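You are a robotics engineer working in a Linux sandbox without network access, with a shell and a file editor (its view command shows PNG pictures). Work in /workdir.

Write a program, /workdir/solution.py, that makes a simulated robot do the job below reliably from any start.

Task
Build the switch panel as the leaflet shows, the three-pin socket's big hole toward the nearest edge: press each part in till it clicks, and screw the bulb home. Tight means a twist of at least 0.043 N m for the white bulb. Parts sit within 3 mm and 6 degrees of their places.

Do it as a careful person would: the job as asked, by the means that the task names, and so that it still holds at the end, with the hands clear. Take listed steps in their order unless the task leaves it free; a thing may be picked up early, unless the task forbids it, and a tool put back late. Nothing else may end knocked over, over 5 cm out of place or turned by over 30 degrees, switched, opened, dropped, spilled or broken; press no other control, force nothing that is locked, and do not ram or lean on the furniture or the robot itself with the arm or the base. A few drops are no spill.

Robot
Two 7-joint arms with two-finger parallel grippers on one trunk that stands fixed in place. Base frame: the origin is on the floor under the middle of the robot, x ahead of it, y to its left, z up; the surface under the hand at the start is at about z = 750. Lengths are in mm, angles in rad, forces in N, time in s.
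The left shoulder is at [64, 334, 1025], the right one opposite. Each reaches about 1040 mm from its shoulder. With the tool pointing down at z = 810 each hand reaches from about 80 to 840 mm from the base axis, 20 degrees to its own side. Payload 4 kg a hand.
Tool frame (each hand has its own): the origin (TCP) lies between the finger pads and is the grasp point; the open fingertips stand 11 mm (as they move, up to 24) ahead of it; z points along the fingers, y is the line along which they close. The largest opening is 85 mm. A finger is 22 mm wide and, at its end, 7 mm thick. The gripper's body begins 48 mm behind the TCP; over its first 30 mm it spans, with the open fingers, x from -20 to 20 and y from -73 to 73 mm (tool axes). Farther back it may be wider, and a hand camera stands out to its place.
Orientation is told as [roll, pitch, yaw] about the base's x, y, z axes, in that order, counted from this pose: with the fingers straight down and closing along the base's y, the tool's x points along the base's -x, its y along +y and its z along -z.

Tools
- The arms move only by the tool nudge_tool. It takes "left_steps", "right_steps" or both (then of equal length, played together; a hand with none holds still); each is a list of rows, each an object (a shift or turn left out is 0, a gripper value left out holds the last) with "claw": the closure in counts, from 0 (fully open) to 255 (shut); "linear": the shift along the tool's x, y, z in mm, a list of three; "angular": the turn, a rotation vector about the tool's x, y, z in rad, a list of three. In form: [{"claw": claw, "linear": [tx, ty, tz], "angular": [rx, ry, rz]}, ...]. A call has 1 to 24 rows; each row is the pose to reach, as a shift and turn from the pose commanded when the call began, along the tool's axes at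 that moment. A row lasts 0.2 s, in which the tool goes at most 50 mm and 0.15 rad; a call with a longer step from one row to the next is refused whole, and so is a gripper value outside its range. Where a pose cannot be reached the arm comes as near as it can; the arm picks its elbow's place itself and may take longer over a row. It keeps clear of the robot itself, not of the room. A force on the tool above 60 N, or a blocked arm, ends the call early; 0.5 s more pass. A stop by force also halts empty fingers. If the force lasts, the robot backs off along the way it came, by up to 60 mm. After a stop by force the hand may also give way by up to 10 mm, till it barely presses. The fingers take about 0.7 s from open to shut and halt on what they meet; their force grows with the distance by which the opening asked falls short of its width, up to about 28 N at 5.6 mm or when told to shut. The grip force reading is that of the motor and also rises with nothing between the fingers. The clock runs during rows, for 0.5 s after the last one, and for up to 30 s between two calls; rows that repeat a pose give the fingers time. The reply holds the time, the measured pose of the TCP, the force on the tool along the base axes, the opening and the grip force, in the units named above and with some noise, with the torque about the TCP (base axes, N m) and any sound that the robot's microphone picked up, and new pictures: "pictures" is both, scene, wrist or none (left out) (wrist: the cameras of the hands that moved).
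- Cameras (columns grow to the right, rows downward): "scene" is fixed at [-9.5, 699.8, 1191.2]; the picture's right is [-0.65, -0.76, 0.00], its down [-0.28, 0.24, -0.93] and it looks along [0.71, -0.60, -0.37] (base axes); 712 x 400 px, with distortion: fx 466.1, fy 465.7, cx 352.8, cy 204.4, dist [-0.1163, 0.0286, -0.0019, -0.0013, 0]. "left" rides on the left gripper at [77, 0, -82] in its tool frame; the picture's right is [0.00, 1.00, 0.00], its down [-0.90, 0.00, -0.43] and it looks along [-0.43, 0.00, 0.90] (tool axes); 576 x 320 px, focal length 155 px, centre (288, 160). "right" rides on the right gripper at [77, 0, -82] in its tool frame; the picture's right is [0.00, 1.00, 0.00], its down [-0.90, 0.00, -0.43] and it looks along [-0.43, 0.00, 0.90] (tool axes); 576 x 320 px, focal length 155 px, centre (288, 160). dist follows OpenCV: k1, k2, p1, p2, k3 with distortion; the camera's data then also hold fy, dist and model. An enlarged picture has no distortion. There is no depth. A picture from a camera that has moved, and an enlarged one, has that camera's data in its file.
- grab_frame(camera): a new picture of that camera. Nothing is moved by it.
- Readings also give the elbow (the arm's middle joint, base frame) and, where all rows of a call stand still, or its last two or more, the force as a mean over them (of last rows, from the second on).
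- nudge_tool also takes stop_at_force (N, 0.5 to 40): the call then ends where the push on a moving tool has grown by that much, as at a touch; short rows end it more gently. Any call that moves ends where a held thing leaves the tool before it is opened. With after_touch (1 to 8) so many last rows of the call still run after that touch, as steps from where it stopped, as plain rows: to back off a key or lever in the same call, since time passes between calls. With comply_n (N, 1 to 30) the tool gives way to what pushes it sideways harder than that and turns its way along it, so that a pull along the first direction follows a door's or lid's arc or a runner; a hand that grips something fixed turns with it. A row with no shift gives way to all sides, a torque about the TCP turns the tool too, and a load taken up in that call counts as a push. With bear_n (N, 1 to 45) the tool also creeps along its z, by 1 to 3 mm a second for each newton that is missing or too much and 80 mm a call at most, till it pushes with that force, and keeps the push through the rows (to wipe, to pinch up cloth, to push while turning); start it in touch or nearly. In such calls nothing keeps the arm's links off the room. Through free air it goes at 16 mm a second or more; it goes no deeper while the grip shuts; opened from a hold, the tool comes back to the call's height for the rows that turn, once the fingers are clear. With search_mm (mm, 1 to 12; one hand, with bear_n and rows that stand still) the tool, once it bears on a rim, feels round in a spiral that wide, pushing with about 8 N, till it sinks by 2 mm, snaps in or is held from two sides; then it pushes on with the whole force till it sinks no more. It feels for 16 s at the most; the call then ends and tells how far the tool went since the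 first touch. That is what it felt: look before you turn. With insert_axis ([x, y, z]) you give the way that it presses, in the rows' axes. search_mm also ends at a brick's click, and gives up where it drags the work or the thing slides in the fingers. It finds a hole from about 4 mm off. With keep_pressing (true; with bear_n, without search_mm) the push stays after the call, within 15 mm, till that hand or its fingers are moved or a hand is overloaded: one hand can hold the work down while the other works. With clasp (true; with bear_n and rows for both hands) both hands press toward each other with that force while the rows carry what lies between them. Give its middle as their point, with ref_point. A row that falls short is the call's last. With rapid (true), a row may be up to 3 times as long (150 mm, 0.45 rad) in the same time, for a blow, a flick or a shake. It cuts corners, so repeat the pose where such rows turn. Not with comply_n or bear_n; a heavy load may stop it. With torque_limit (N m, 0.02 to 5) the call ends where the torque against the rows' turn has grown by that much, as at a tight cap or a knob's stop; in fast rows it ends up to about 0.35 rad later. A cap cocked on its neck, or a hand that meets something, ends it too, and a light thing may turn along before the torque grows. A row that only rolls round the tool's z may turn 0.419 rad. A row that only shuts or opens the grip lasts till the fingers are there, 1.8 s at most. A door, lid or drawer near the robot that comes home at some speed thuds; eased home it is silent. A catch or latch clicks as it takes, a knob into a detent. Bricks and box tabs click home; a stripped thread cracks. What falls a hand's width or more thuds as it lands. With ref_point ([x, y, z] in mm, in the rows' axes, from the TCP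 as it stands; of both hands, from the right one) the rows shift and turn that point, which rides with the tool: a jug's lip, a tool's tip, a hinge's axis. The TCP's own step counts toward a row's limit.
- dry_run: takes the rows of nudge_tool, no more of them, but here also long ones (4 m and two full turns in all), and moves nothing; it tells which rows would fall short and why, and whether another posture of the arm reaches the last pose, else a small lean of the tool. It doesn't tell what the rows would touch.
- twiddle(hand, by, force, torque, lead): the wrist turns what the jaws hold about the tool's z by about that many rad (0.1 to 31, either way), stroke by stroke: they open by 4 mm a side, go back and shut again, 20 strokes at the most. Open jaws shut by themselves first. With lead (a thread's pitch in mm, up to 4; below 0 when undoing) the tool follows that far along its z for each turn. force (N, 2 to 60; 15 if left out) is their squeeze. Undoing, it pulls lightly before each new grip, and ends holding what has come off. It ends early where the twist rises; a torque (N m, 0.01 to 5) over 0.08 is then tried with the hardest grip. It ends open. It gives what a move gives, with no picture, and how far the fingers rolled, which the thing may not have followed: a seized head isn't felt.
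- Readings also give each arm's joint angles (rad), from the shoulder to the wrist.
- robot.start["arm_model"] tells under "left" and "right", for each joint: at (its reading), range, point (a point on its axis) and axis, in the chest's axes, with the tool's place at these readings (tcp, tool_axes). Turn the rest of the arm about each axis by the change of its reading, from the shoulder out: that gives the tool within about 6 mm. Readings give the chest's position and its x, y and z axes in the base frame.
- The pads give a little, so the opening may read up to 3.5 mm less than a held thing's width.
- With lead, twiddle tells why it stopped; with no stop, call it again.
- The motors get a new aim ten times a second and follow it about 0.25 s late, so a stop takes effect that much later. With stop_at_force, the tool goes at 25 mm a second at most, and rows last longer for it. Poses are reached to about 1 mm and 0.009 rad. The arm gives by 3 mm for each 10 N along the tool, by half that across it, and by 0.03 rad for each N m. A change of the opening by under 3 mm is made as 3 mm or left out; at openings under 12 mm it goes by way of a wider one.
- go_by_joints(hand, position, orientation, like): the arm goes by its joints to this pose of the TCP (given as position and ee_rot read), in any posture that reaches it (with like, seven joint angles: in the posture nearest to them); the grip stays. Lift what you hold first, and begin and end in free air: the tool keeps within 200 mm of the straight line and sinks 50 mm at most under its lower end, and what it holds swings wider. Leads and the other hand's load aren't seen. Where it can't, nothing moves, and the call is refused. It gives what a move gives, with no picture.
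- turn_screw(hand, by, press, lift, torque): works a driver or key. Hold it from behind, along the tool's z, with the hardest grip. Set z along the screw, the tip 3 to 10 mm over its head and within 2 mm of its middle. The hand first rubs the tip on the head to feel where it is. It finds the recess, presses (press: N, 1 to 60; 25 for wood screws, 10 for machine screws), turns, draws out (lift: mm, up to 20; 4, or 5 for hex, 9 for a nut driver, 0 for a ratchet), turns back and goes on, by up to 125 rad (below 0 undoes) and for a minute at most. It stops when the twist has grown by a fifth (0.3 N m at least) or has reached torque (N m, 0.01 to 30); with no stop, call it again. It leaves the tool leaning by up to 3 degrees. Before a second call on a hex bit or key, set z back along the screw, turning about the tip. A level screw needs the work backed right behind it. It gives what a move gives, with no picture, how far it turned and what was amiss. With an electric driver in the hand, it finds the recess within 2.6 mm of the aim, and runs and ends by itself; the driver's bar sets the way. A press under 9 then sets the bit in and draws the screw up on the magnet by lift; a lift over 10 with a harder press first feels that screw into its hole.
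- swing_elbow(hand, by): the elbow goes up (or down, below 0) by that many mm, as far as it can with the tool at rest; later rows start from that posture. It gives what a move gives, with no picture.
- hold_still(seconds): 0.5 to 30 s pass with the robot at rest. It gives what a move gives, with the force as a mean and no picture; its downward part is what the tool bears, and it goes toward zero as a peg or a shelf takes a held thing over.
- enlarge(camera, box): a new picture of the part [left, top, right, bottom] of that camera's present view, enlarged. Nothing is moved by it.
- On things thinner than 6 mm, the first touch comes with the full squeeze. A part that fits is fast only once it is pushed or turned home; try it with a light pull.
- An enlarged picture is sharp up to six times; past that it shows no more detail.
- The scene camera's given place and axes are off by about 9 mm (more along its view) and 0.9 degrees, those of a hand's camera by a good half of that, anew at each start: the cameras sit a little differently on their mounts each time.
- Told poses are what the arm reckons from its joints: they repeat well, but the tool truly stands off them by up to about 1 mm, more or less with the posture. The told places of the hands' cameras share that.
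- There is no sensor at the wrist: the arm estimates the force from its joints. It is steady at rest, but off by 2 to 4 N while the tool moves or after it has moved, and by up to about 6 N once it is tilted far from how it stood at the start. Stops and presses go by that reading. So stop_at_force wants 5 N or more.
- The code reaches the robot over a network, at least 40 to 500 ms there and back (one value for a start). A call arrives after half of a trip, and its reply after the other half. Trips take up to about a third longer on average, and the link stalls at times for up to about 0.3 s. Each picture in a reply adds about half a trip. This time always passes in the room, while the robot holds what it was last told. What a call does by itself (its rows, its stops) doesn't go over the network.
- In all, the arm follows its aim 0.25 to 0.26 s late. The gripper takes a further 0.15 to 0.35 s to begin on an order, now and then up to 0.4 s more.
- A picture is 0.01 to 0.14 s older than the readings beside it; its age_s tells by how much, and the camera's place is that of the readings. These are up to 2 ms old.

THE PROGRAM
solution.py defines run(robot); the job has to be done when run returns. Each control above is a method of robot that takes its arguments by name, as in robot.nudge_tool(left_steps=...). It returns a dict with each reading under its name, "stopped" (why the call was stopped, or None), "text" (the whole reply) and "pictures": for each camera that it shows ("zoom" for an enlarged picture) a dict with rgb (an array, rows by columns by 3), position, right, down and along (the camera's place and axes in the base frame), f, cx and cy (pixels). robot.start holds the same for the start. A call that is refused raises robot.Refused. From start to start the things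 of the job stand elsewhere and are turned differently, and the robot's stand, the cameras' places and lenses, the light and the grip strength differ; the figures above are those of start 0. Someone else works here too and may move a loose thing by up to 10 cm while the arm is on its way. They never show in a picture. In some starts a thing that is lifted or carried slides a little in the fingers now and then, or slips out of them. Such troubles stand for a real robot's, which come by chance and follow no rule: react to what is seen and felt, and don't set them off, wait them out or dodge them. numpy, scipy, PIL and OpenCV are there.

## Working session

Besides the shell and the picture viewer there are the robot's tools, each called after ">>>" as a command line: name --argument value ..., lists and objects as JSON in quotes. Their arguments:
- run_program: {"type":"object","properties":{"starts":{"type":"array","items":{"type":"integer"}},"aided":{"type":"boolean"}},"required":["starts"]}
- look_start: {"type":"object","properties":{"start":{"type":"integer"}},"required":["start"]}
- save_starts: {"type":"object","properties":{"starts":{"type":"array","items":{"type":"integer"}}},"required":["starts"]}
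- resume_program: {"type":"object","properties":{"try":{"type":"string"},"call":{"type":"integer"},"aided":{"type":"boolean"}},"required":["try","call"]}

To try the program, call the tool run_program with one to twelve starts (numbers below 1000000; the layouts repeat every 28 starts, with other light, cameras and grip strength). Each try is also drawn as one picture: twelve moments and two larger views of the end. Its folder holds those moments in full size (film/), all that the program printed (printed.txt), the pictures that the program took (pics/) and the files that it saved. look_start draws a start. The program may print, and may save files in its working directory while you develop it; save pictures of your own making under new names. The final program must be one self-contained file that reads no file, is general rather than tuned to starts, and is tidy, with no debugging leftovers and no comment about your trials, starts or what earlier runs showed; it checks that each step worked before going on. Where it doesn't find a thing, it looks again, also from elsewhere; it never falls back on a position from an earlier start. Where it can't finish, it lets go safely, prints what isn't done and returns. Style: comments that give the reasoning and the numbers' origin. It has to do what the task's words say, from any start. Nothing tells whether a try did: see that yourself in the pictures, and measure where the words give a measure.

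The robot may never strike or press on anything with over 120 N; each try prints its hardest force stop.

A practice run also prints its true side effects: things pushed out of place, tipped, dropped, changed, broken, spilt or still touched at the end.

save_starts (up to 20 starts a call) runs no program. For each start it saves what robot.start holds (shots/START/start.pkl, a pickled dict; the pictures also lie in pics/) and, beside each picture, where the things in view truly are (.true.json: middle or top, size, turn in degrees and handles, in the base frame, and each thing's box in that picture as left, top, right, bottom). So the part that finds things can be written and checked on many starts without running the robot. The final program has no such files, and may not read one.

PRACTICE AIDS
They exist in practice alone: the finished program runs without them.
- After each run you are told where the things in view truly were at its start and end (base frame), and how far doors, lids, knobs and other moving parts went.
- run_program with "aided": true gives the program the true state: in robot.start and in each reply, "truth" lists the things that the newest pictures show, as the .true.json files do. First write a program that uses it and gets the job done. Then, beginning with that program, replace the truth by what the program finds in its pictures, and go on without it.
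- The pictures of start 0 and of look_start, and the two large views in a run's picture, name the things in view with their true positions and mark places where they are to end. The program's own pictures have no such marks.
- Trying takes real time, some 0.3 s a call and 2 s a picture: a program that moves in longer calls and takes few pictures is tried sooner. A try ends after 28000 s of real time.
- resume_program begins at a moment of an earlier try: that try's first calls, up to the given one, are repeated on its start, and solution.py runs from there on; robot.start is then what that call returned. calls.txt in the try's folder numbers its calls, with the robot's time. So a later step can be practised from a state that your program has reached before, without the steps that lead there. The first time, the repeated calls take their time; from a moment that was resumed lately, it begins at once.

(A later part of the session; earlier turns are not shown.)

```bash
cd /workdir && wc -l src/* && cat src/10_geom.py src/20_models.py src/25_colours.py
```

```text
   173 src/10_geom.py
   214 src/20_models.py
    40 src/25_colours.py
   238 src/30_vision.py
   273 src/35_find.py
    70 src/40_kin.py
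   106 src/45_room.py
   157 src/50_arm.py
   184 src/60_plan.py
   417 src/70_job.py
  1872 total
import re
from collections import namedtuple
from contextlib import suppress
from functools import lru_cache
from itertools import chain, product

import cv2
import numpy as np
from scipy import ndimage
from scipy.spatial import ConvexHull
from scipy.spatial.transform import Rotation

# ----------------------------------------------------------------------------------------------
# Poses: 4 x 4 matrices, in mm
# ----------------------------------------------------------------------------------------------

X, Y, Z = np.eye(3)


def pose(place=(0, 0, 0), axes=None):
    T = np.eye(4)
    T[:3, 3] = place
    if axes is not None:
        T[:3, :3] = axes
    return T


def turn(vector):
    """The pose that turns by a rotation vector."""
    return pose(axes=cv2.Rodrigues(np.array(vector, float))[0])


def twist(six):
    """The pose made of a shift (first three) and a rotation vector (last three)."""
    return pose(six[:3]) @ turn(six[3:])


def untwist(T):
    return np.r_[T[:3, 3], Rotation.from_matrix(T[:3, :3]).as_rotvec()]


def inverse(T):
    out = np.zeros_like(T)
    out[..., :3, :3] = np.swapaxes(T[..., :3, :3], -1, -2)
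    out[..., :3, 3] = -np.einsum("...ij,...j->...i", out[..., :3, :3], T[..., :3, 3])
    out[..., 3, 3] = 1
    return out


def apply(T, points):
    return np.asarray(points, float) @ T[:3, :3].T + T[:3, 3]


def shifted(T, by):
    """T moved by a vector of the base frame."""
    out = T.copy()
    out[..., :3, 3] += by
    return out


def unit(v):
    return v / np.maximum(np.linalg.norm(v, axis=-1, keepdims=True), 1e-9)


def angle_between(a, b):
    return np.arccos(np.clip(np.sum(unit(a) * unit(b), axis=-1), -1, 1))


def gap(A, B):
    """Distance (mm) and angle (rad) between two poses."""
    six = untwist(inverse(A) @ B)
    return np.linalg.norm(six[:3]), np.linalg.norm(six[3:])


# ----------------------------------------------------------------------------------------------
# Shapes: every thing is a few convex solids, each of one colour
# ----------------------------------------------------------------------------------------------

class Solid:
    """The convex hull of some points. A mark is a film on a face: a hole or a screw head. Of a
    sunk mark (a cut-out) only the near rim is sharp, as one sees the lit wall under the far one.
    A mark at the bottom of a countersink shows through so many mm of what is round it."""

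    def __init__(self, points, colour, mark=False, sunk=False, through=0.0):
        hull = ConvexHull(points)
        self.colour, self.mark, self.sunk, self.through = colour, mark, sunk, through
        self.points = hull.points[hull.vertices]
        self.low, self.high = self.points.min(0), self.points.max(0)
        self.centre = (self.low + self.high) / 2
        self.radius = np.linalg.norm(self.points - self.centre, axis=1).max()
        self.planes, face = np.unique(hull.equations.round(5) + 0.0, axis=0, return_inverse=True)
        edges = np.array([(*np.delete(hull.simplices[i], k), face[i], face[j])
                          for i, others in enumerate(hull.neighbors)
                          for k, j in enumerate(others) if i < j and face[i] != face[j]])
        self.ends, self.sides = hull.points[edges[:, :2]], edges[:, 2:]

    def moved(self, T):
        return Solid(apply(T, self.points), self.colour, self.mark, self.sunk, self.through)

    def depth(self, origin, rays):
        """How far each unit ray goes from origin till it meets the solid (inf if it misses)."""
        out = np.full(len(rays), np.inf)
        to_centre = self.centre - origin
        near = np.flatnonzero(to_centre @ to_centre - (rays @ to_centre) ** 2 <= self.radius ** 2)
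        if len(near):
            slope = rays[near] @ self.planes[:, :3].T
            slope[slope == 0] = 1e-12
            t = -(self.planes[:, :3] @ origin + self.planes[:, 3]) / slope
            enter = np.where(slope < 0, t, -np.inf).max(1)
            hit = (enter < np.where(slope > 0, t, np.inf).min(1)) & (enter > 0)
            out[near[hit]] = enter[hit] - self.through
        return out

    def outline(self, eye):
        """The edges that bound the solid as seen from eye."""
        facing = self.planes[:, :3] @ eye + self.planes[:, 3] > 0
        ends = self.ends[facing[self.sides[:, 0]] != facing[self.sides[:, 1]]]
        if self.sunk:
            middle = ends.mean(1)
            ends = ends[np.sum((middle - self.centre)[:, :2] * (eye - middle)[:, :2], axis=1) > 0]
        return ends


def oblong(width, length, radius=0.0, at=(0, 0)):
    """The outline of a rectangle with round corners; a circle if the radius is half of both."""
    steps = 1 if radius <= 0 else 4 if radius < 4 else 7 if radius < 12 else 11
    a = np.linspace(0, np.pi / 2, steps)
    corner = np.c_[width / 2 - radius * (1 - np.cos(a)), length / 2 - radius * (1 - np.sin(a))]
    return np.concatenate([corner * s for s in ((1, 1), (-1, 1), (-1, -1), (1, -1))]) + at


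def ring(outline, z):
    return np.c_[outline, np.full(len(outline), z)]


def slab(colour, width, length, z0, z1, radius=0.0, bevel=(0, 0), at=(0, 0), **kind):
    """An upright prism with round corners whose lower and upper rims are bevelled."""
    levels = ((z0, bevel[0]), (z0 + bevel[0], 0), (z1 - bevel[1], 0), (z1, bevel[1]))
    return Solid(np.concatenate([ring(oblong(width - 2 * b, length - 2 * b, max(radius - b, 0), at), z)
                                 for z, b in levels]), colour, **kind)


def rod(colour, diameter, z0, z1, bevel=(0, 0), at=(0, 0), **kind):
    return slab(colour, diameter, diameter, z0, z1, diameter / 2, bevel, at, **kind)


def lathe(colour, profile, at=(0, 0)):
    """A solid of revolution from (z, diameter) pairs."""
    return Solid(np.concatenate([ring(oblong(d, d, d / 2, at), z) for z, d in profile]), colour)


def spot(colour, diameter, z, at=(0, 0), through=0.0):
    return rod(colour, diameter, z, z + 0.05, at=at, mark=True, through=through)


def cut_out(width, length, z, at):
    return slab("dark", width, length, z, z + 0.05, at=at, mark=True, sunk=True)


def cast(scene, eye, rays):
    """For rays from eye into a scene of (solids, pose) pairs: the depth of the first hit, the number
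    of the pair that is hit there (-1 if none) and the number of its colour."""
    depth = np.full(len(rays), np.inf)
    body, colour = np.full(len(rays), -1), np.full(len(rays), -1)
    for number, (solids, T) in enumerate(scene):
        origin, local = apply(inverse(T), eye), rays @ T[:3, :3]
        for solid in solids:
            d = solid.depth(origin, local)
            nearer = d < depth
            if nearer.any():
                depth[nearer], body[nearer], colour[nearer] = d[nearer], number, COLOURS.index(solid.colour)
    return depth, body, colour


# ----------------------------------------------------------------------------------------------
# The kit and the gripper. All sizes were measured in the hand cameras' pictures.
# ----------------------------------------------------------------------------------------------

PAD = 11.0          # half a finger's width
TABLE = 750.0       # the level of the top, as the task tells it
PANEL_HEIGHT = 42.0


def tip(opening):
    """How far the fingertips stand ahead of the TCP: they swing on links 57.5 mm long."""
    return np.sqrt(57.5 ** 2 - (opening / 2 - 5.7) ** 2) - 33


def claw(opening):
    """The closure in counts that gives this opening."""
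    return int(np.interp(opening, [0, 85], [255, 0]))


def gripper_boxes(opening):
    """Boxes (low corner, high corner) round the hand's front and round its back, in the tool's frame."""
    half, t = opening / 2, tip(opening)
    finger = [((-PAD, half, t - 38), (PAD, half + 7.5, t)), ((-PAD, half, t - 45), (PAD, half + 14, t - 8))]
    links = [((-15, half, t - 62), (15, half + 34, t - 44)), ((-20, 15, -100), (20, 75, -52))]
    finger, links = ([box for low, high in boxes for box in (
        (low, high), ((low[0], -high[1], low[2]), (high[0], -low[1], high[2])))] for boxes in (finger, links))
    palm, wrist = ((-20, -40, -100), (20, 40, -48)), ((-38, -38, -340), (38, 38, -97))
    fittings = [((62, -15, -122), (92, 15, -85)), ((-58, -15, -128), (-36, 15, -83)), ((35, -46, -176), (79, 46, -137))]
    return np.array(finger + links + [palm], float), np.array([wrist] + fittings, float)


def box_points(low, high, spacing):
    """Points on a box's faces."""
    grid = np.stack(np.meshgrid(*(np.linspace(a, b, 1 + int(np.ceil((b - a) / spacing))) for a, b in zip(low, high))), -1)
    return grid[np.any((grid == low) | (grid == high), axis=-1)]


@lru_cache(None)
def gripper_points(opening):
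    """Points on the front of the hand, close together, and on its back, farther apart."""
    return [np.concatenate([box_points(*box, spacing) for box in boxes]).astype(np.float32)
            for boxes, spacing in zip(gripper_boxes(opening), (13, 27))]


@lru_cache(None)
def gripper_solids(opening):
    """The parts of the hand that its own camera sees: fingers, links and palm."""
    return [Solid(box_points(low - 0.5, high + 0.5, 200), "dark") for low, high in gripper_boxes(opening)[0]]


def grips(centre, closing, width, depths, leans, floor=-np.inf, cost=0.0):
    """Ways to hold a part at centre with the fingers closing along one direction: the tool leans about
    that line (degrees from the part's -z, or from its -x), with the camera on either side, and the tips
    reach some depths past the centre. No finger may go under the part's level floor."""
    closing = np.array(closing, float)
    for lean, depth, side in product(np.radians(leans), depths, (1, -1)):
        along = apply(turn(closing * lean), -X if closing[2] else -Z)
        axes = np.array([np.cross(side * closing, along), side * closing, along]).T
        if centre[2] + depth * along[2] - PAD * abs(axes[2, 0]) >= floor:
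            yield Grip(pose(centre + along * (depth - tip(width)), axes), np.array(centre, float), width,
                       cost + 0.08 * (max(depths) - depth))


def round_grips(z, width, depths, leans, floor=-np.inf, cost=0.0, turns=range(0, 180, 15)):
    for a in np.radians(turns):
        yield from grips((0, 0, z), (-np.sin(a), np.cos(a), 0), width, depths, leans, floor, cost)


def fingertips(level, direction, opening, cost=0.0):
    """Ways to put the fingertips on a face at some level, side by side along a direction. A leaning finger
    presses with its corner, so that is what goes over the face's middle."""
    for grip in grips((0, 0, level), direction, opening, [0], range(-50, 51, 10), cost=cost):
        yield grip._replace(pose=shifted(grip.pose, np.sign(round(grip.pose[2, 0], 3)) * PAD * grip.pose[:3, 0]))


def resting(solids, up):
    """The pose of a part on a top at level 0, with this direction of it upward."""
    axis = np.cross(up, Z) if up[0] or up[1] else Y
    T = turn(unit(axis) * angle_between(np.array(up, float), Z))
    points = apply(T, np.concatenate([solid.points for solid in solids]))
    return shifted(T, -np.r_[(points.min(0) + points.max(0))[:2] / 2, points[:, 2].min()])


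def seats(kind, seat):
    """The poses in which a part looks the same as in one of them, and so fits the same seat."""
    return [seat @ turn(Z * 2 * np.pi * k / kind.turns) for k in range(kind.turns)]


def lies_as(rests, T):
    return any(angle_between(T[2, :3], rest[2, :3]) < 0.08 for rest in rests)


def tipped(kind, T):
    """The other poses that a part on the table comes to rest in by tipping less than 0.6 rad."""
    if apply(T, kind.points)[:, 2].min() < TABLE + 8:
        for rest in kind.rests:
            alike = min(seats(kind, T), key=lambda U: angle_between(U[2, :3], rest[2, :3]))
            up = alike[:3, :3] @ rest[2, :3]
            if 0.08 < angle_between(up, Z) < 0.6:
                lying = turn(unit(np.cross(up, Z)) * angle_between(up, Z)) @ alike
                lying = shifted(lying, apply(T, kind.middle) - apply(lying, kind.middle))
                yield shifted(lying, (TABLE - apply(lying, kind.points)[:, 2].min()) * Z)


Grip = namedtuple("Grip", "pose centre width cost askew", defaults=[False])


class Kind:
    """A kind of part. Its origin is the middle of the face that it is seated on, with z out of the panel
    and y along its length. It looks the same after 1 / turns of a turn, and goes depth mm into its place.
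    It can be set down with one of the directions steady upward, and may also have fallen on one of other.
    presses are (level, direction, opening) for the fingertips that push it home, the best first: side by
    side across the way in which it tips most easily."""

    def __init__(self, name, solids, turns, depth, steady, other, holds, presses):
        self.name, self.solids, self.turns, self.depth = name, solids, turns, depth
        self.colour = solids[0].colour
        self.points = np.concatenate([solid.points for solid in solids])
        self.middle = (self.points.min(0) + self.points.max(0)) / 2
        self.steady = [resting(solids, up) for up in steady]
        self.rests = self.steady + [resting(solids, up) for up in other]
        self.grips = list(chain(*holds))
        self.presses = [grip for rank, press in enumerate(presses) for grip in fingertips(*press, cost=0.6 * rank)]


ANY, FROM_ABOVE, ACROSS = range(0, 360, 10), range(-40, 41, 10), (*range(-40, 41, 10), *range(140, 221, 10))


def module(name, colour, width, body, fittings, turns=2, top=8.0):
    """A plate 57 mm long with two screws, on a dark body that snaps into the panel. On its side it rests
    on the plate's edge and the body's."""
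    solids = [slab(colour, width, 57, 0, 8, 2.7, (0.8, 0.8)), slab("dark", *body, -16, 0, 1, (2, 0)),
              *(spot("dark", 4.5, 8.2, (0, y)) for y in (-23.5, 23.5)), *fittings]
    side, end = (1, 0, (width - body[0]) / 28), (0, 1, (57 - body[1]) / 28)
    holds = [grips((0, 0, 4), Y, 57, (1, 3.2, 6), ANY), grips((0, 0, 4), X, width, (1, 3.2, 6), ANY, cost=0.1),
             grips((0, 0, -9), Y, body[1], [0], range(130, 231, 10), cost=0.8)]   # by its body, if it lies on its face
    presses = [(8, Y, 36), (top, X, 0) if width < 45 else (8, X, 24)]
    if width < 45:
        holds.append(grips((0, 0, top / 2 - 8), Z, top + 16, [3], ACROSS, cost=0.6))
    ends = [end] if turns == 2 else [end, (0, -1, end[2]), (-1, 0, side[2])]
    return Kind(name, solids, turns, 16, [Z, side], [-Z, *ends], holds, presses)


def pin(diameter, at):
    return lathe("brass", [(-13, 0.3 * diameter), (-13 + 0.15 * diameter, 0.72 * diameter),
                           (-13 + diameter / 2, diameter), (0, diameter)], at)


def black_body():
    low, high = np.array([(7, 20), (17, -2), (17, -13), (15, -18)]), np.array([(8, 20), (18, -2), (18, -13), (13, -18)])
    bevel = np.array([(0.7, 1), (1, 0.2), (1, -0.4), (0.4, -1)])
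    halves = {0: low - 1.2 * bevel, 1.2: low, 18.5: high, 21: high - 2.5 * bevel}
    return Solid(np.concatenate([ring(np.r_[half, half * (-1, 1)], z) for z, half in halves.items()]), "dark")


SMALL_PINS, BIG_PIN = ((-9.5, -8), (9.5, -8)), (0, 11)
SWITCH = module("white switch", "white", 24, (18.5, 35.4), [slab("white", 14, 25, 8, 13.8)], top=13.5)
LAMP = module("red indicator", "red", 24, (18.5, 35.4), [slab("red", 16, 27, 8, 13, 2, (0, 1))], top=13)
TWO_PIN = module("two-pin socket", "beige", 24, (18.5, 35.4), [spot("dark", 5.7, 8, (0, y)) for y in (-9.5, 9.5)])
THREE_PIN = module("three-pin socket", "beige", 40, (33.8, 39.8),
                   [spot("dark", 7.6, 8, BIG_PIN), *(spot("dark", 5.6, 8, at) for at in SMALL_PINS)], turns=1)
REGULATOR = module("fan regulator", "grey", 48, (39.7, 39.7), [rod("steel", 5.6, 8, 19, (0, 1))])
FUSE = Kind("fuse", [slab("white", 24, 60, 0, 9, 3, (1.6, 1.6)), slab("white", 16.5, 38, 9, 23, 4.4, (1.7, 1.7)),
                     *(slab("brass", 15, 4.3, -11, 0, 0, (1.4, 0), (0, y)) for y in (-20, 20))],
            2, 11, [Z, X], [-Z, (1, 0, -0.27)],
            [grips((0, 0, 4.5), Y, 60, (3.5, 6), ANY), grips((0, 0, 17), X, 16.5, (2, 5), FROM_ABOVE, 10, 0.2),
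             grips((0, 0, 11.5), Z, 23, [3], ACROSS, cost=0.8)], [(23, X, 0), (23, Y, 0)])
HOLDER = Kind("batten holder", [rod("brown", 53.5, 0, 8.8, (0.4, 0.4)), slab("dark", 29, 29, -12, 0, 1, (1.5, 0)),
                                rod("brown", 37.8, 8.8, 32, (0, 1)), spot("dark", 26.7, 30.2, through=4.5)],
              4, 12, [Z], [-Z, (1, 0, -0.35), (1, 0, 1)],
              [round_grips(21, 37.8, (3, 8), FROM_ABOVE, 10), round_grips(4.4, 53.5, [5], range(50, 311, 20), cost=0.5)],
              [(32, X, 25), (32, Y, 25)])
KNOB = Kind("blue knob", [rod("blue", 28, 0, 17, (0.3, 2.3)), spot("dark", 6.5, -0.05)], 24, 9, [Z, X], [-Z],
            [round_grips(8, 28, [3], FROM_ABOVE), round_grips(8, 28, (0, 3), range(50, 311, 10), turns=[0, 90])],
            [(17, X, 0), (17, Y, 0)])
GREEN_PLUG = Kind("green plug", [slab("green", 18, 36, 0, 22, 9, (2.6, 2.6)), pin(4.9, (0, -9.5)), pin(4.9, (0, 9.5))],
                  2, 13, [X], [Z, -Z],
                  [grips((0, 0, 11), Y, 36, (2, 5), ANY), grips((0, 0, 11), X, 18, [5], ANY),
                   round_grips(11, 35, [2], ACROSS + tuple(range(50, 140, 10)) + tuple(range(230, 320, 10)),
                               cost=0.6, turns=[-18, 18])], [(22, X, 0), (22, Y, 0)])
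BLACK_PLUG = Kind("black plug", [black_body(), spot("white", 5, 21.2), pin(7, BIG_PIN), *(pin(4.9, at) for at in SMALL_PINS)],
                  1, 13, [Z, Y], [-Z, X, -X, (0.91, -0.41, 0), (-0.91, -0.41, 0)],
                  [grips((0, 1, 11), Y, 38, (1.5, 5), ANY), grips((0, -5, 11), X, 36, (1.5, 5), ANY, cost=0.1)],
                  [(21, X, 0), (21, Y, 0)])
BALL, BULB_MIDDLE = 45.0, 51.0   # the bulb's width, and from the tip of its cap to the middle of its ball
PITCH, THREAD = 3.6, 7.2         # from where it rests on the holder's thread, it goes down by two turns
BULB = Kind("bulb", [lathe("white", [(20.7, 25.7)] + [(BULB_MIDDLE + 22.5 * np.sin(a), 45 * np.cos(a))
                                                      for a in np.radians(np.arange(-30, 90, 10))]),
                     lathe("steel", [(0, 14), (3, 25.6), (20.7, 25.6)])],
            24, 11.3, [(1, 0, 0.21)], [],
            # Up to 20 degrees askew, the pads still touch the ball rather than the neck.
            [round_grips(BULB_MIDDLE, BALL, [9], ANY), grips((0, 0, 12), Y, 25.6, [5], range(50, 140, 10), cost=1.0),
             *(grips((0, 0, BULB_MIDDLE), (0, np.cos(a), np.sin(a)), BALL, [9], ANY, cost=0.6) for a in (-0.35, 0.35))], [])

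# The leaflet's steps in their order: each part with its place in the panel's frame, whose origin is the
# middle of the top. The big hole of the three-pin socket is its +y, toward the near long edge.
UPPER_ROW, LOWER_ROW = 42, -46
STEPS = [[(FUSE, (x, UPPER_ROW, 13)) for x in (-146, -104, -62)],
         [(THREE_PIN, (-10, UPPER_ROW, 0))],
         [(HOLDER, (126, UPPER_ROW, 0)), (REGULATOR, (52, UPPER_ROW, 0))],
         [(SWITCH, (x, LOWER_ROW, 0)) for x in range(-145, 56, 40)],
         [(TWO_PIN, (140, LOWER_ROW, 0)), (LAMP, (95, LOWER_ROW, 0))],
         [(KNOB, (52, UPPER_ROW, 9))],
         [(GREEN_PLUG, (140, LOWER_ROW, 8)), (BLACK_PLUG, (-10, UPPER_ROW, 8))],
         [(BULB, (126, UPPER_ROW, 20.7))]]
KIT = [kind for step in STEPS for kind, _ in step]
CUT_OUTS = {SWITCH: (19.4, 36.2), LAMP: (19.4, 36.2), TWO_PIN: (19.4, 36.2), THREE_PIN: (34.6, 40.6),
            REGULATOR: (40.5, 40.5), HOLDER: (30, 30)}
# The olive board is 7 mm thick, but its sides are in shade and look like the box.
PANEL = [slab("olive", 340, 180, -0.2, 0, 1), slab("brown", 340, 180, -PANEL_HEIGHT, -0.2, 1),
         *(cut_out(*CUT_OUTS[kind], 0, at[:2]) for kind, at in chain(*STEPS) if kind in CUT_OUTS),
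         *(slab("white", 27.8, 65.8, 0, 13, 3, (0, 1), at[:2]) for _, at in STEPS[0]),
         *(slab("dark", 16.1, 5.2, 13, 13.05, at=(at[0], at[1] + y), mark=True) for _, at in STEPS[0] for y in (-20, 20))]

# ----------------------------------------------------------------------------------------------
# Colours
# ----------------------------------------------------------------------------------------------

COLOURS = ["wood", "olive", "white", "beige", "grey", "steel", "dark", "brown", "red", "green", "blue", "brass"]
WOOD, OLIVE = (136, 106, 72), (148, 135, 81)
# The mean and the spread of each colour's tones, lit and in shade, measured in pictures that were
# balanced to give the table the colour WOOD. The spreads are widened for other cameras and light.
PALETTE = [("wood", (0.245, -0.345, 4.68), (0.025, 0.04, 0.2)), ("wood", (0.23, -0.31, 4.25), (0.03, 0.05, 0.3)),
           ("olive", (0.088, -0.46, 4.85), (0.022, 0.045, 0.2)), ("olive", (0.068, -0.335, 5.08), (0.016, 0.048, 0.14)),
           ("white", (0.07, -0.115, 5.32), (0.025, 0.035, 0.16)), ("white", (0.105, -0.16, 4.9), (0.03, 0.04, 0.2)),
           ("white", (0.125, -0.195, 4.52), (0.03, 0.035, 0.2)),
           ("beige", (0.105, -0.24, 5.33), (0.02, 0.035, 0.14)), ("beige", (0.135, -0.285, 4.98), (0.019, 0.036, 0.19)),
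           ("grey", (0.055, -0.07, 4.92), (0.022, 0.025, 0.14)), ("grey", (0.06, -0.085, 4.65), (0.025, 0.028, 0.18)),
           ("steel", (0.11, -0.17, 4.75), (0.05, 0.07, 0.3)),
           ("dark", (0.07, -0.08, 4.45), (0.022, 0.024, 0.15)), ("dark", (0.105, -0.12, 4.0), (0.03, 0.035, 0.2)),
           ("dark", (0.19, -0.26, 3.5), (0.06, 0.08, 0.25)), ("dark", (0.5, -0.28, 2.7), (0.14, 0.12, 0.3)),
           ("dark", (0.14, -0.135, 4.47), (0.022, 0.025, 0.15)),
           ("brown", (0.46, -0.41, 3.75), (0.06, 0.07, 0.25)), ("brown", (0.36, -0.25, 4.2), (0.06, 0.06, 0.22)),
           ("red", (1.1, -0.12, 3.95), (0.2, 0.12, 0.3)), ("green", (-0.6, -0.57, 4.7), (0.16, 0.1, 0.3)),
           ("blue", (-0.3, 0.46, 4.45), (0.12, 0.12, 0.3)), ("brass", (0.32, -0.85, 4.6), (0.08, 0.2, 0.35))]


# Shade and the light that the table throws back make the pale colours alike, and the dark ones.
FAMILIES = [("white", "beige", "grey", "steel"), ("dark", "brown"), ("red",), ("green",), ("blue",), ("brass",)]


def likenesses():
    """How far a pixel taken for one colour (columns) counts as another (rows)."""
    shares = {pair: 0.7 for family in FAMILIES for pair in product(family, repeat=2)}
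    # Beige and grey are the farthest apart of their family; black plastic with a sheen looks like grey in shade.
    shares.update({("beige", "grey"): 0.35, ("grey", "beige"): 0.35,
                   ("dark", "grey"): 0.6, ("dark", "steel"): 0.45, ("grey", "dark"): 0.45})
    return np.array([[1 if a == b else shares.get((a, b), 0) for b in COLOURS] for a in COLOURS], np.float32)


ALIKE = likenesses()
```

```bash
cd /workdir && cat src/30_vision.py src/35_find.py
```

```text
# ----------------------------------------------------------------------------------------------
# Pictures: colours, and fitting a shape's outline to them
# ----------------------------------------------------------------------------------------------

def tones(rgb):
    """Log red/green, log blue/green and log green: shade and exposure change only the last.
    The 8 keeps the grain of black pixels from looking like colour."""
    v = np.log(np.asarray(rgb, np.float32) + 8)
    return np.stack([v[..., 0] - v[..., 1], v[..., 2] - v[..., 1], v[..., 1]], -1)


def colour_odds(rgb):
    """For balanced colours, the probability of each of COLOURS (last axis)."""
    t = tones(rgb)
    flat = t.reshape(-1, 3)
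    out = np.zeros((len(flat), len(COLOURS)), np.float32)
    for name, mean, spread in PALETTE:
        d = (flat - np.float32(mean)) / np.float32(spread)
        # Student's t rather than a Gaussian, for glints and for mixed pixels along edges.
        out[:, COLOURS.index(name)] += (1 + np.einsum("ij,ij->i", d, d) / 7) ** -5 / np.prod(spread)
    out += 1e-9
    return (out / out.sum(1, keepdims=True)).reshape(*t.shape[:-1], -1)


def exposure(rgb):
    """The factor that gives the wood and the olive in a picture their usual brightness: the cameras set
    their exposure anew for each picture."""
    off = tones(rgb[::5, ::5].reshape(-1, 1, 3)) - tones([WOOD, OLIVE])
    alike = np.hypot(off[..., 0] / 0.07, off[..., 1] / 0.13) < 1
    return np.exp(-np.median(off[..., 2][alike])) if alike.sum() > 200 else 1.0


def camera_pose(picture):
    axes = np.array([picture[k] for k in ("right", "down", "along")], float).T
    return pose(picture["position"], Rotation.from_matrix(axes).as_matrix())


def at_pixels(image, uv):
    at = np.clip(uv, 0, np.array(image.shape[1::-1]) - 1).astype(int)
    return image[at[..., 1], at[..., 0]]


class View:
    """A picture of a hand's camera. told is the camera's pose by the arm's reckoning, mount the correction
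    of it, and lens its told pose in the tool's frame. gains take out the camera's colour cast; if they are
    not known yet, the middle of the table gives them. Pixel (0, 0) has its middle at 0.5, 0.5."""

    def __init__(self, picture, gains, lens, mount, opening):
        self.told = camera_pose(picture)
        self.tool = self.told @ inverse(lens)
        self.f, self.centre = picture["f"], np.array([picture["cx"], picture["cy"]])
        self.size = np.array(picture["rgb"].shape[1::-1])
        self.fingers = [(gripper_solids(round(opening)), self.tool)]
        self._odds, self.known = None, None   # known is what expected gave for the things known
        self.remount(mount)
        if gains is None:
            table = ground_grid((600, 0), 90, 5.0, TABLE)[:, 45:-45]
            wood = at_pixels(picture["rgb"], self.project(table[self.shows(table)])) + 1.0
            gains = WOOD / np.median(wood / wood[:, 1:2], axis=0) / WOOD[1]
        self.gains, self._rgb = gains, picture["rgb"]
        self._balance = np.float32(gains * exposure(picture["rgb"] * gains))

    @property
    def rgb(self):
        return self._rgb * self._balance

    def remount(self, mount):
        self.camera = self.told @ mount
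        self.eye, self._hidden = self.camera[:3, 3], None

    def project(self, points):
        c = (points - self.eye) @ self.camera[:3, :3]
        return self.centre + self.f * c[..., :2] / np.maximum(c[..., 2:], 1e-3)

    def rays(self, uv):
        return unit(np.concatenate([(uv - self.centre) / self.f, np.ones_like(uv[..., :1])], -1)) @ self.camera[:3, :3].T

    def on_level(self, uv, z):
        rays = self.rays(np.asarray(uv, float))
        return self.eye + rays * (z - self.eye[2]) / np.minimum(rays[..., 2:], -1e-3)

    def inside(self, uv, margin=1.0):
        return np.all((uv > margin) & (uv < self.size - margin), axis=-1)

    def pixel(self, point):
        """The size in mm of a pixel at this point."""
        return max((point - self.eye) @ self.camera[:3, 2], 1.0) / self.f

    def odds(self):
        """The colours' odds at each pixel, in per cent: a survey keeps many views, and bytes take little memory."""
        if self._odds is None:
            self._odds = (100 * colour_odds(cv2.GaussianBlur(self.rgb, (0, 0), 0.7)) + 0.5).astype(np.uint8)
        return self._odds

    def expected(self, things):
        """The numbers of the colours that some things would show in this picture, and -1 elsewhere."""
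        canvas = np.full(self.size[::-1], -1, np.int8)
        for solids, T in things:
            paint(canvas, [solid for solid in solids if solid.sunk or not solid.mark], T, self.eye,
                  lambda points: self.project(points) - 0.5, lambda solid: COLOURS.index(solid.colour))
        return canvas

    def hidden(self):
        """Where the hand is in the way."""
        if self._hidden is None:
            self._hidden = self.expected(self.fingers) >= 0
        return self._hidden

    def shows(self, points):
        uv = self.project(points)
        return self.inside(uv) & ~at_pixels(self.hidden(), uv)

    def odds_at(self, points):
        """The colours' odds at some points, and whether the picture shows these."""
        return at_pixels(self.odds(), self.project(points)) / np.float32(100), self.shows(points)

    def colours(self, uv):
        """Colours at a two-dimensional array of pixel positions."""
        at = (uv - 0.5).astype(np.float32)
        return self._balance * cv2.remap(self._rgb.astype(np.float32), at[..., 0], at[..., 1], cv2.INTER_LINEAR,
                                         borderMode=cv2.BORDER_REPLICATE)


def outline_samples(view, solids, T, others, count=260):
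    """Points along the visible outlines of a thing at pose T where two colours meet: the points, the
    outward normals in the picture, the colours inside and outside (-1: unknown), the solids' numbers."""
    eye = apply(inverse(T), view.eye)
    lines = [solid.outline(eye) for solid in solids]
    owner = np.repeat(np.arange(len(solids)), [len(line) for line in lines])
    ends = apply(T, np.concatenate(lines))
    ahead = (ends - view.eye) @ view.camera[:3, 2]
    ends, owner = ends[ahead.min(1) > 15], owner[ahead.min(1) > 15]
    flat = view.project(ends)
    length = np.linalg.norm(flat[:, 1] - flat[:, 0], axis=1)
    # Lines that run far out of the picture would use up all the samples.
    shown = np.mean([view.inside(flat[:, 0] * s + flat[:, 1] * (1 - s)) for s in (0.1, 0.3, 0.5, 0.7, 0.9)], axis=0)
    length = np.where(shown > 0, np.minimum(length, 3000), 0)
    total = np.cumsum(length)
    if not len(total) or total[-1] < 10:
        return None
    spacing = max(2.0, length @ shown / count)
    along = np.arange(spacing / 2, total[-1], spacing)
    line = np.searchsorted(total, along)
    share = ((total[line] - along) / length[line])[:, None]
    points, owner = ends[line, 0] * share + ends[line, 1] * (1 - share), owner[line]
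    uv = view.project(points)
    normal = unit(flat[line, 1] - flat[line, 0])[:, ::-1] * (1, -1)
    middles = view.project(apply(T, [solid.centre for solid in solids]))
    normal *= np.sign(np.sum(normal * (uv - middles[owner]), axis=1))[:, None]
    keep = view.inside(uv, 3)
    points, owner, uv, normal = points[keep], owner[keep], uv[keep], normal[keep]
    # What lies just inside and just outside each point tells whether it is hidden or has no contrast.
    scene = [(solids, T)] + list(others) + view.fingers
    depth, body, colour = (a.reshape(3, -1) for a in cast(
        scene, view.eye, view.rays(np.concatenate([uv - 0.7 * normal, uv + 0.7 * normal, uv + 2.5 * normal]))))
    own = np.array([COLOURS.index(solid.colour) for solid in solids])[owner]
    distance = np.linalg.norm(points - view.eye, axis=1)
    # Against its own colour an edge shows by its shading, if what is behind it is farther back.
    shaded = (depth[1:] > distance + 4) & (own != COLOURS.index("dark"))
    keep = (body[0] == 0) & (colour[0] == own) & np.all((colour[1:] != own) | shaded, axis=0)
    keep &= np.all((body[1:] <= 0) | (depth[1:] > distance - 1), axis=0)
    keep &= depth[0] > distance - 12
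    if keep.sum() < 4:
        return None
    return points[keep], normal[keep], own[keep], colour[1][keep], owner[keep]


def find_edges(view, uv, normal, inner, outer, reach):
    """Along each normal, within reach pixels, the step from the inner colour to the outer one:
    its offset and how sure it is (0 to 1)."""
    step = max(1.0, reach / 8)
    n, side = int(np.ceil(reach / step)), 3
    offsets = np.arange(-n - side, n + side + 1) * step
    line = uv[:, None] + normal[:, None] * offsets[:, None]
    across = (normal[:, ::-1] * (1, -1))[:, None]
    rgb = sum(view.colours(line + k * across) for k in (-1, 0, 1)) / 3
    odds = colour_odds(rgb)
    rows = np.arange(len(uv))
    like_inner = np.einsum("ijk,ik->ij", odds, ALIKE[inner])
    middle = np.arange(side, side + 2 * n + 1)
    before = np.maximum(like_inner[:, middle - 2], like_inner[:, middle - 3])
    after = np.minimum(like_inner[:, middle + 2], like_inner[:, middle + 3])
    amiss = np.abs(after - np.where(outer < 0, 0, ALIKE[inner, outer])[:, None])
    slope = np.linalg.norm(rgb[:, 2:] - rgb[:, :-2], axis=2)
    slope = np.pad(slope, ((0, 0), (1, 1)))
    strength = slope[:, middle] / (slope[:, middle] + 25)
    sure = strength * (0.05 + 0.95 * before) * (1 - 0.9 * amiss)
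    peak = (slope[:, middle] >= slope[:, middle - 1]) & (slope[:, middle] >= slope[:, middle + 1])
    best = np.argmax(sure * peak * (1 - 0.4 * (offsets[middle] / (n * step)) ** 2), axis=1)
    a, b, c = (slope[rows, middle[best] + k] for k in (-1, 0, 1))
    fraction = np.clip(0.5 * (c - a) / np.maximum(2 * b - a - c, 1e-6), -0.5, 0.5)
    return offsets[middle[best]] + step * fraction, (sure * peak)[rows, best]


def edge_equations(view, solids, T, others, reach, count=260):
    """The linear equations that the picture sets for a twist of the thing in base axes about its
    origin: rows (px per mm and per rad), offsets (px) and weights."""
    samples = outline_samples(view, solids, T, others, count)
    if samples is None:
        return np.zeros((0, 6)), np.zeros(0), np.zeros(0)
    points, normal, inner, outer, _ = samples
    uv = view.project(points)
    offset, sure = find_edges(view, uv, normal, inner, outer, reach)
    depth = (points - view.eye) @ view.camera[:3, 2]
    push = np.c_[normal * view.f, -np.sum(normal * (uv - view.centre), axis=1)] / depth[:, None] @ view.camera[:3, :3].T
    keep = (inner != outer) | (sure > 0.12)   # shading may or may not be there
    return np.c_[push, np.cross(points - T[:3, 3], push)][keep], offset[keep], sure[keep]


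def robust_solve(rows, offset, sure, stiffness, pull, scale):
    """Least squares with a prior (stiffness, pulling to pull) that gives stray edges ever less weight."""
    step = np.zeros(rows.shape[1])
    for width in (4 * scale, 2 * scale, scale, scale):
        w = sure / (1 + ((offset - rows @ step) / width) ** 2) / max(width, 1.0) ** 2
        step = np.linalg.solve((rows.T * w) @ rows + stiffness, (rows.T * w) @ offset + stiffness @ pull)
    return step


def fit(views, solids, T, others=(), sigma=(20,) * 3 + (0.5,) * 3, axes=np.eye(3), reach=3.0, count=260):
    """Move a thing from pose T till its outlines lie on the pictures' edges. sigma tells how far T may
    be off (mm and rad, along axes), and reach (mm) how far to look at first. Gives the pose and the
    share of the outline that was found."""
    start = T
    frame = np.kron(np.eye(2), axes)
    # Neighbouring samples share their errors, so the prior counts as if there were a tenth as many.
    stiffness = 10 * frame @ np.diag(np.array(sigma, float) ** -2) @ frame.T
    first = max(reach / np.mean([view.pixel(T[:3, 3]) for view in views]), 3.0)
    plan = list(np.geomspace(first, 3.0, 2 + int(1.5 * np.log2(first / 3))))
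    for pixels in plan + [3.0]:
        rows, offset, sure = (np.concatenate(a) for a in zip(*(
            edge_equations(view, solids, T, others, pixels, count) for view in views)))
        if len(rows) < 12:
            return T, 0.0
        back = np.r_[start[:3, 3] - T[:3, 3], Rotation.from_matrix(start[:3, :3] @ T[:3, :3].T).as_rotvec()]
        step = robust_solve(rows, offset, sure, stiffness, back, max(0.6, pixels / 6))
        T = pose(T[:3, 3] + step[:3], turn(step[3:])[:3, :3] @ T[:3, :3])
    return T, float(np.mean((np.abs(offset - rows @ step) < 1.5) & (sure > 0.12)))



# ----------------------------------------------------------------------------------------------
# Finding the panel and the parts
# ----------------------------------------------------------------------------------------------

SURE = 0.55   # a part that is rightly found scores 0.6 to 0.95
# Directions about 25 degrees apart, along a spiral over the sphere.
ALL_ROUND = [(np.sqrt(1 - z * z) * np.cos(2.4 * k), np.sqrt(1 - z * z) * np.sin(2.4 * k), z)
             for k, z in enumerate(np.linspace(-0.985, 0.985, 66))]


def ground_grid(middle, half, cell, z):
    """Points (rows along y, columns along x) of a level square."""
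    steps = np.arange(-half, half + 1) * cell
    x, y = np.meshgrid(middle[0] + steps, middle[1] + steps)
    return np.stack([x, y, np.full_like(x, z)], -1)


def paint(canvas, solids, T, eye, to_pixels, value):
    """Draw a thing's solids, which are stacked along its z, from far to near."""
    height = apply(inverse(T), eye)[2]
    for solid in sorted(solids, key=lambda s: -abs(s.centre[2] - height)):
        corners = np.clip(to_pixels(apply(T, solid.points)) * 8, -80000, 80000).astype(np.int32)
        cv2.fillConvexPoly(canvas, cv2.convexHull(corners), value(solid), shift=3)


def flat_panel(T):
    """A measured pose of the panel, laid flat on the table."""
    return pose((*T[:2, 3], TABLE + PANEL_HEIGHT)) @ turn(Z * np.arctan2(T[1, 0], T[0, 0]))


def find_panel(views, solids):
    """The panel is the largest olive patch that the pictures agree on at the level of its top."""
    level = TABLE + PANEL_HEIGHT
    grid = ground_grid((600, 0), 150, 4.0, level)
    votes = sum((odds[..., COLOURS.index("olive")] - 0.5) * seen for odds, seen in (view.odds_at(grid) for view in views))
    patches = ndimage.label(ndimage.binary_opening(votes > 0))[0]
    for number in 1 + np.argsort(-np.bincount(patches.ravel())[1:])[:3]:
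        middle, size, angle = cv2.minAreaRect(grid[patches == number][:, :2].astype(np.float32))
        if abs(max(size) - 340) > 50 or abs(min(size) - 180) > 50:
            continue
        angle = np.radians(angle + 90 * (size[1] > size[0]))
        marks = np.array([(middle[0] + x, middle[1] + y, level) for x, y in product((-100, 0, 100), repeat=2)])
        best = sorted(views, key=lambda view: view.pixel(marks[4]) - 0.5 * view.shows(marks).sum())[:4]
        fits = [fit([view], solids, T, (), (20, 20, 8, .02, .02, .1), reach=16)
                for view in best for T in (pose(marks[4]) @ turn(Z * a) for a in (angle, angle + np.pi))]
        T, quality = max(fits, key=lambda f: f[1])
        if quality > 0.4:
            return flat_panel(T)
    raise Trouble("the panel isn't to be seen")


def calibrate(views, T):
    """The hand cameras sit some 5 mm and 0.5 degrees off their told poses. From each camera's views of the
    panel, which lies flat on the table, find these errors (the mounts) together with the panel's pose."""
    start, mounts = T, [np.eye(4) for _ in views]
    stiffness = 10 * np.diag(np.array([50, 50, 0.01, 1e-4, 1e-4, 1] + ([4] * 3 + [0.01] * 3) * len(views)) ** -2.0)
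    for reach in (18, 10, 5, 3, 3):
        equations = []
        for hand, view in ((hand, view) for hand, own in enumerate(views) for view in own):
            pixels = max(3.0, reach / view.pixel(T[:3, 3]))
            rows, offset, sure = edge_equations(view, PANEL, T, (), pixels, 400)
            moment = rows[:, 3:] + np.cross(T[:3, 3] - view.eye, rows[:, :3])
            full = np.c_[rows, np.zeros((len(rows), 6 * len(views)))]
            full[:, 6 * hand + 6:6 * hand + 12] = -np.c_[rows[:, :3] @ view.camera[:3, :3], moment @ view.camera[:3, :3]]
            equations.append((full, offset, sure))
        pull = np.concatenate([start[:3, 3] - T[:3, 3], np.zeros(3), *(-untwist(mount) for mount in mounts)])
        step = robust_solve(*(np.concatenate(a) for a in zip(*equations)), stiffness, pull, max(0.8, reach / 5))
        T = pose(T[:3, 3] + step[:3], turn(step[3:6])[:3, :3] @ T[:3, :3])
        for hand, own in enumerate(views):
            mounts[hand] = mounts[hand] @ twist(step[6 * hand + 6:6 * hand + 12])
            for view in own:
                view.remount(mounts[hand])
    return T, mounts


def support(panel, point):
    """The level of what is under a point: the panel's top or the table."""
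    return TABLE + PANEL_HEIGHT * np.all(np.abs(apply(inverse(panel), point)[:2]) < (170, 90))


def blobs(view, alike, panel, allowed):
    """The places of part-sized patches of some colours that the known things don't account for."""
    def place(uv):
        # A part's middle is about 14 mm over what it lies on.
        return view.on_level(uv, 14 + support(panel, view.on_level(uv, TABLE + PANEL_HEIGHT + 14)))

    explained = cv2.dilate(np.append(alike, False)[view.known].astype(np.uint8), np.ones((9, 9)))
    mask = (view.odds()[..., alike].sum(-1) > 50) & (explained == 0) & ~view.hidden()
    mask &= at_pixels(allowed, cells(view.on_level(np.indices(view.size).T + 0.5, TABLE)))
    mask = cv2.morphologyEx(mask.astype(np.uint8), cv2.MORPH_OPEN, np.ones((3, 3)))
    _, patches, stats, middles = cv2.connectedComponentsWithStats(mask)
    for number in range(1, len(stats)):
        middle = place(middles[number] + 0.5)
        area = stats[number, cv2.CC_STAT_AREA] * view.pixel(middle) ** 2
        if 130 < area < 7000:
            yield middle
        if 2200 < area < 7000:   # it may be two parts in touch
            uv = np.argwhere(patches == number)[:, ::-1] + 0.5
            along = (uv - uv.mean(0)) @ np.linalg.svd(uv - uv.mean(0), full_matrices=False)[2][0]
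            yield from (place(uv[side * along > 0].mean(0)) for side in (1, -1))


def match(view, kind, poses, slack, cell):
    """Slide a part from each pose along the table, by up to slack mm, to where its colours are like the
    picture's. The score is the share of it that is alike, less what spills over its outline."""
    half, free, rim = int(46 / cell), int(slack / cell), 2 * round(4.5 / cell) + 1
    size = 2 * half + 1
    middle = apply(poses[0], kind.middle)
    grid = ground_grid(middle, half + free, cell, middle[2])
    odds, seen = view.odds_at(grid)
    colours = list(dict.fromkeys(COLOURS.index(solid.colour) for solid in kind.solids))
    alike = np.where(seen[..., None], odds @ ALIKE[colours].T, np.float32(0.3))
    # Nor does a pixel tell much where a known thing would show that colour anyway. The last layer is the spill.
    known = np.r_[ALIKE[colours].T, np.zeros((1, len(colours)))][at_pixels(view.known, view.project(grid))] > 0.5
    alike = np.dstack([np.where(known, np.minimum(alike, 0.5), alike), -alike[..., 0] * ~known[..., 0]])
    windows = np.lib.stride_tricks.sliding_window_view(alike, (size, size), (0, 1)).reshape((2 * free + 1) ** 2, -1)

    def to_pixels(points):
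        flat = view.eye + (points - view.eye) * ((middle[2] - view.eye[2]) / (points[:, 2:] - view.eye[2]))
        return (flat - middle)[:, :2] / cell + half

    canvas = np.zeros((len(poses), size, size), np.uint8)
    for sheet, T in zip(canvas, poses):
        paint(sheet, kind.solids, T, view.eye, to_pixels, lambda s: 1 + colours.index(COLOURS.index(s.colour)))
    templates = (canvas[:, None] == 1 + np.arange(len(colours) + 1)[:, None, None]).astype(np.float32)
    templates[:, -1] = (np.array([cv2.dilate(sheet, np.ones((rim, rim))) for sheet in canvas]) > 0) & (canvas == 0)
    scores = templates.reshape(len(poses), -1) @ windows.T / np.count_nonzero(canvas, axis=(1, 2))[:, None]
    down, across = np.divmod(scores.argmax(1), 2 * free + 1)
    return [(score, shifted(T, ((x - free) * cell, (y - free) * cell, 0)))
            for score, T, x, y in zip(scores.max(1), poses, across, down)]


def best_views(views, place):
    """The sharpest and steepest views of a place, each from another standpoint: three if they are good."""
    around = place + 32 * np.array([X, -X, Y, -Y, 0 * X])
    costs = [view.pixel(place) / max(unit(view.eye - place)[2], 0.1) ** 2 + 0.6 * np.sum(~view.shows(around)) for view in views]
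    chosen = []
    for cost, view in sorted(zip(costs, views), key=lambda pair: pair[0]):
        good = cost < min(costs) * (4 if len(chosen) < 2 else 2)
        if good and view.shows(around).sum() > 3 and all(np.linalg.norm(view.eye - other.eye) > 60 for other in chosen):
            chosen.append(view)
    return chosen[:3]


def likeness(views, kind, T):
    return np.mean([match(view, kind, [T], 2, 1.4)[0][0] for view in views])


def rate(views, kind, T, known, sigma):
    """Fit a part to some views from a guess: a (score, kind, pose) triple."""
    if not views:
        return 0.0, kind, T
    T, quality = fit(views, kind.solids, T, known, sigma, reach=5, count=120)
    # The more freedom a fit has, the better it looks, so the plainer way of lying gets the benefit.
    return quality * max(likeness(views, kind, T), 0) * (1 if lies_as(kind.steady, T) else 0.9 if lies_as(kind.rests, T) else 0.8), kind, T


def explain(views, kinds, place, known, tilted):
    """The ways in which one of some kinds of part may lie at a place: (score, kind, pose) triples."""
    views = best_views(views, place)
    if not views:
        return []
    guesses = []
    for kind in kinds:
        for rest in [resting(kind.solids, up) for up in ALL_ROUND] if tilted else kind.rests:
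            turns = 24 // kind.turns if abs(rest[2, 2]) > 0.999 else 24
            poses = [pose(place - 14 * Z) @ turn(Z * k * np.pi / 12) @ rest for k in range(turns)]
            found = sorted(match(views[0], kind, poses, 18, 2.2), key=lambda f: -f[0])
            # The runner-up is worth a fit only if it is turned quite another way.
            others = [f for f in found if gap(f[1], found[0][1])[1] > 0.6]
            guesses += [(score, kind, T) for score, T in found[:1] + others[:1]]
    guesses.sort(key=lambda g: -g[0])
    guesses = [(score, kind, T) for score, kind, T in guesses[:14 + 16 * tilted] if score > max(0.3, 0.7 * guesses[0][0])]
    raised = []
    for score, kind, T in guesses:
        # It may lie on something, or in a cut-out. The other views tell how far along the first one's ray it is.
        ray, rise = views[0].eye - apply(T, kind.middle), 0
        if tilted and len(views) > 1:
            rise = max(range(-21, 64, 7), key=lambda h: likeness(views[1:], kind, shifted(T, ray * h / ray[2])) - 0.001 * abs(h))
        T = shifted(T, ray * rise / ray[2])
        raised.append((score + match(views[-1], kind, [T], 6, 2.2)[0][0], kind, T))
    sigma = (6, 6, 6, .2, .2, .3) if tilted else (6, 6, 1, .02, .02, .3)
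    return [rate(views, kind, T, known, sigma) for _, kind, T in sorted(raised, key=lambda g: -g[0])[:6 + 6 * tilted]]


def patches(views, family, panel, allowed):
    """The places of the blobs of a family of colours, those from the best views first."""
    places = [(view.pixel(place) / unit(view.eye - place)[2] ** 2, place)
              for view in views for place in blobs(view, np.isin(COLOURS, family), panel, allowed)]
    return [place for _, place in sorted(places, key=lambda pair: pair[0])]


def middle_of(guess):
    _, kind, T = guess
    return apply(T, kind.middle)


def apart(place, others, distance):
    return all(np.linalg.norm(place - other) > distance for other in others)


def choose(guesses, wanted, panel, allowed, least):
    """The best guesses that are not in the same place, at most one for each entry of wanted; and what is missing."""
    found, missing = [], list(wanted)
    for guess in sorted(guesses, key=lambda g: -g[0]):
        (score, kind, T), middle = guess, middle_of(guess)
        sunk = middle[2] < support(panel, middle) - 12 or apply(T, kind.points)[:, 2].min() < TABLE - 5
        possible = not sunk and at_pixels(allowed, cells(middle))
        if score > least and kind in missing and possible and apart(middle, map(middle_of, found), 22):
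            missing.remove(kind)
            found.append(guess)
    return found, missing


def of_family(kinds, family):
    return [kind for kind in dict.fromkeys(kinds) if kind.colour in family]


def expect(views, known):
    for view in views:
        view.known = view.expected(known)
    return views


def guess_parts(views, wanted, known, allowed, earlier):
    """Guesses at the parts wanted: where they lay earlier, and lying flat at each other patch of their colour."""
    guesses = [rate(best_views(views, apply(part.pose, part.kind.middle)), part.kind, part.pose, known,
                    (3, 3, 1, .02, .02, .1)) for part in earlier]
    for family in FAMILIES:
        kinds, tried = of_family(wanted, family), []
        for place in patches(views, family, known[0][1], allowed) if kinds else []:
            sure = [middle_of(guess) for guess in guesses if guess[0] > SURE and guess[1] in kinds]
            if apart(place, tried, 20) and apart(place, sure, 30):
                tried.append(place)
                guesses += explain(views, kinds, place, known, False)
    return guesses


def examine(views, kinds, place, known, earlier):
    """Guesses from close views of a place. If nothing lies flat there, a part may have fallen anyhow, or have
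    tipped in its seat; there its colour may not set it off, so the search starts from its earlier pose too."""
    guesses = explain(views, kinds, place, known, False)
    if all(score < SURE for score, _, _ in guesses):
        guesses += explain(views, kinds, place, known, True)
        guesses += [rate(views, part.kind, part.pose @ twist((0, 0, z, x, y, 0)), known, (4, 4, 4, .2, .2, .1))
                    for part in earlier if part.kind in kinds and not apart(place, [part.pose[:3, 3]], 40)
                    for z, x, y in product((-4, 4), (-0.2, 0, 0.2), (-0.6, -0.3, 0, 0.3, 0.6))]
    return guesses


def find_parts(views, wanted, known, allowed, earlier, closer):
    """(score, kind, pose) triples for the kinds wanted, on allowed cells of the ground. The first of the known
    things is the panel. While a part is in doubt, closer is asked for new views of the likeliest places."""
    panel = known[0][1]
    rough = guess_parts(expect(views, known), wanted, known, allowed, earlier)
    guesses, missing = choose(rough, wanted, panel, allowed, SURE)
    known = known + [(kind.solids, T) for _, kind, T in guesses]
    expect(views, known)
    leads = [(1.0, apply(part.pose, part.kind.middle), [part.kind.colour]) for part in earlier]
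    for family in FAMILIES:
        for place in patches(views, family, panel, allowed) if of_family(missing, family) else []:
            scores = [guess[0] for guess in rough if guess[1].colour in family and not apart(place, [middle_of(guess)], 30)]
            leads.append((max(scores, default=0), place, family))
    seen = []
    for _, place, family in sorted(leads, key=lambda lead: -lead[0]):
        found, missing = choose(guesses, wanted, panel, allowed, SURE)
        kinds = of_family(missing, family)
        if kinds and len(seen) < 10 and apart(place, seen, 25) and apart(place, map(middle_of, found), 18):
            seen.append(place)
            guesses += examine(expect(closer(place), known), kinds, place, known, earlier)
    return choose(guesses, wanted, panel, allowed, 0.12)[0]
```

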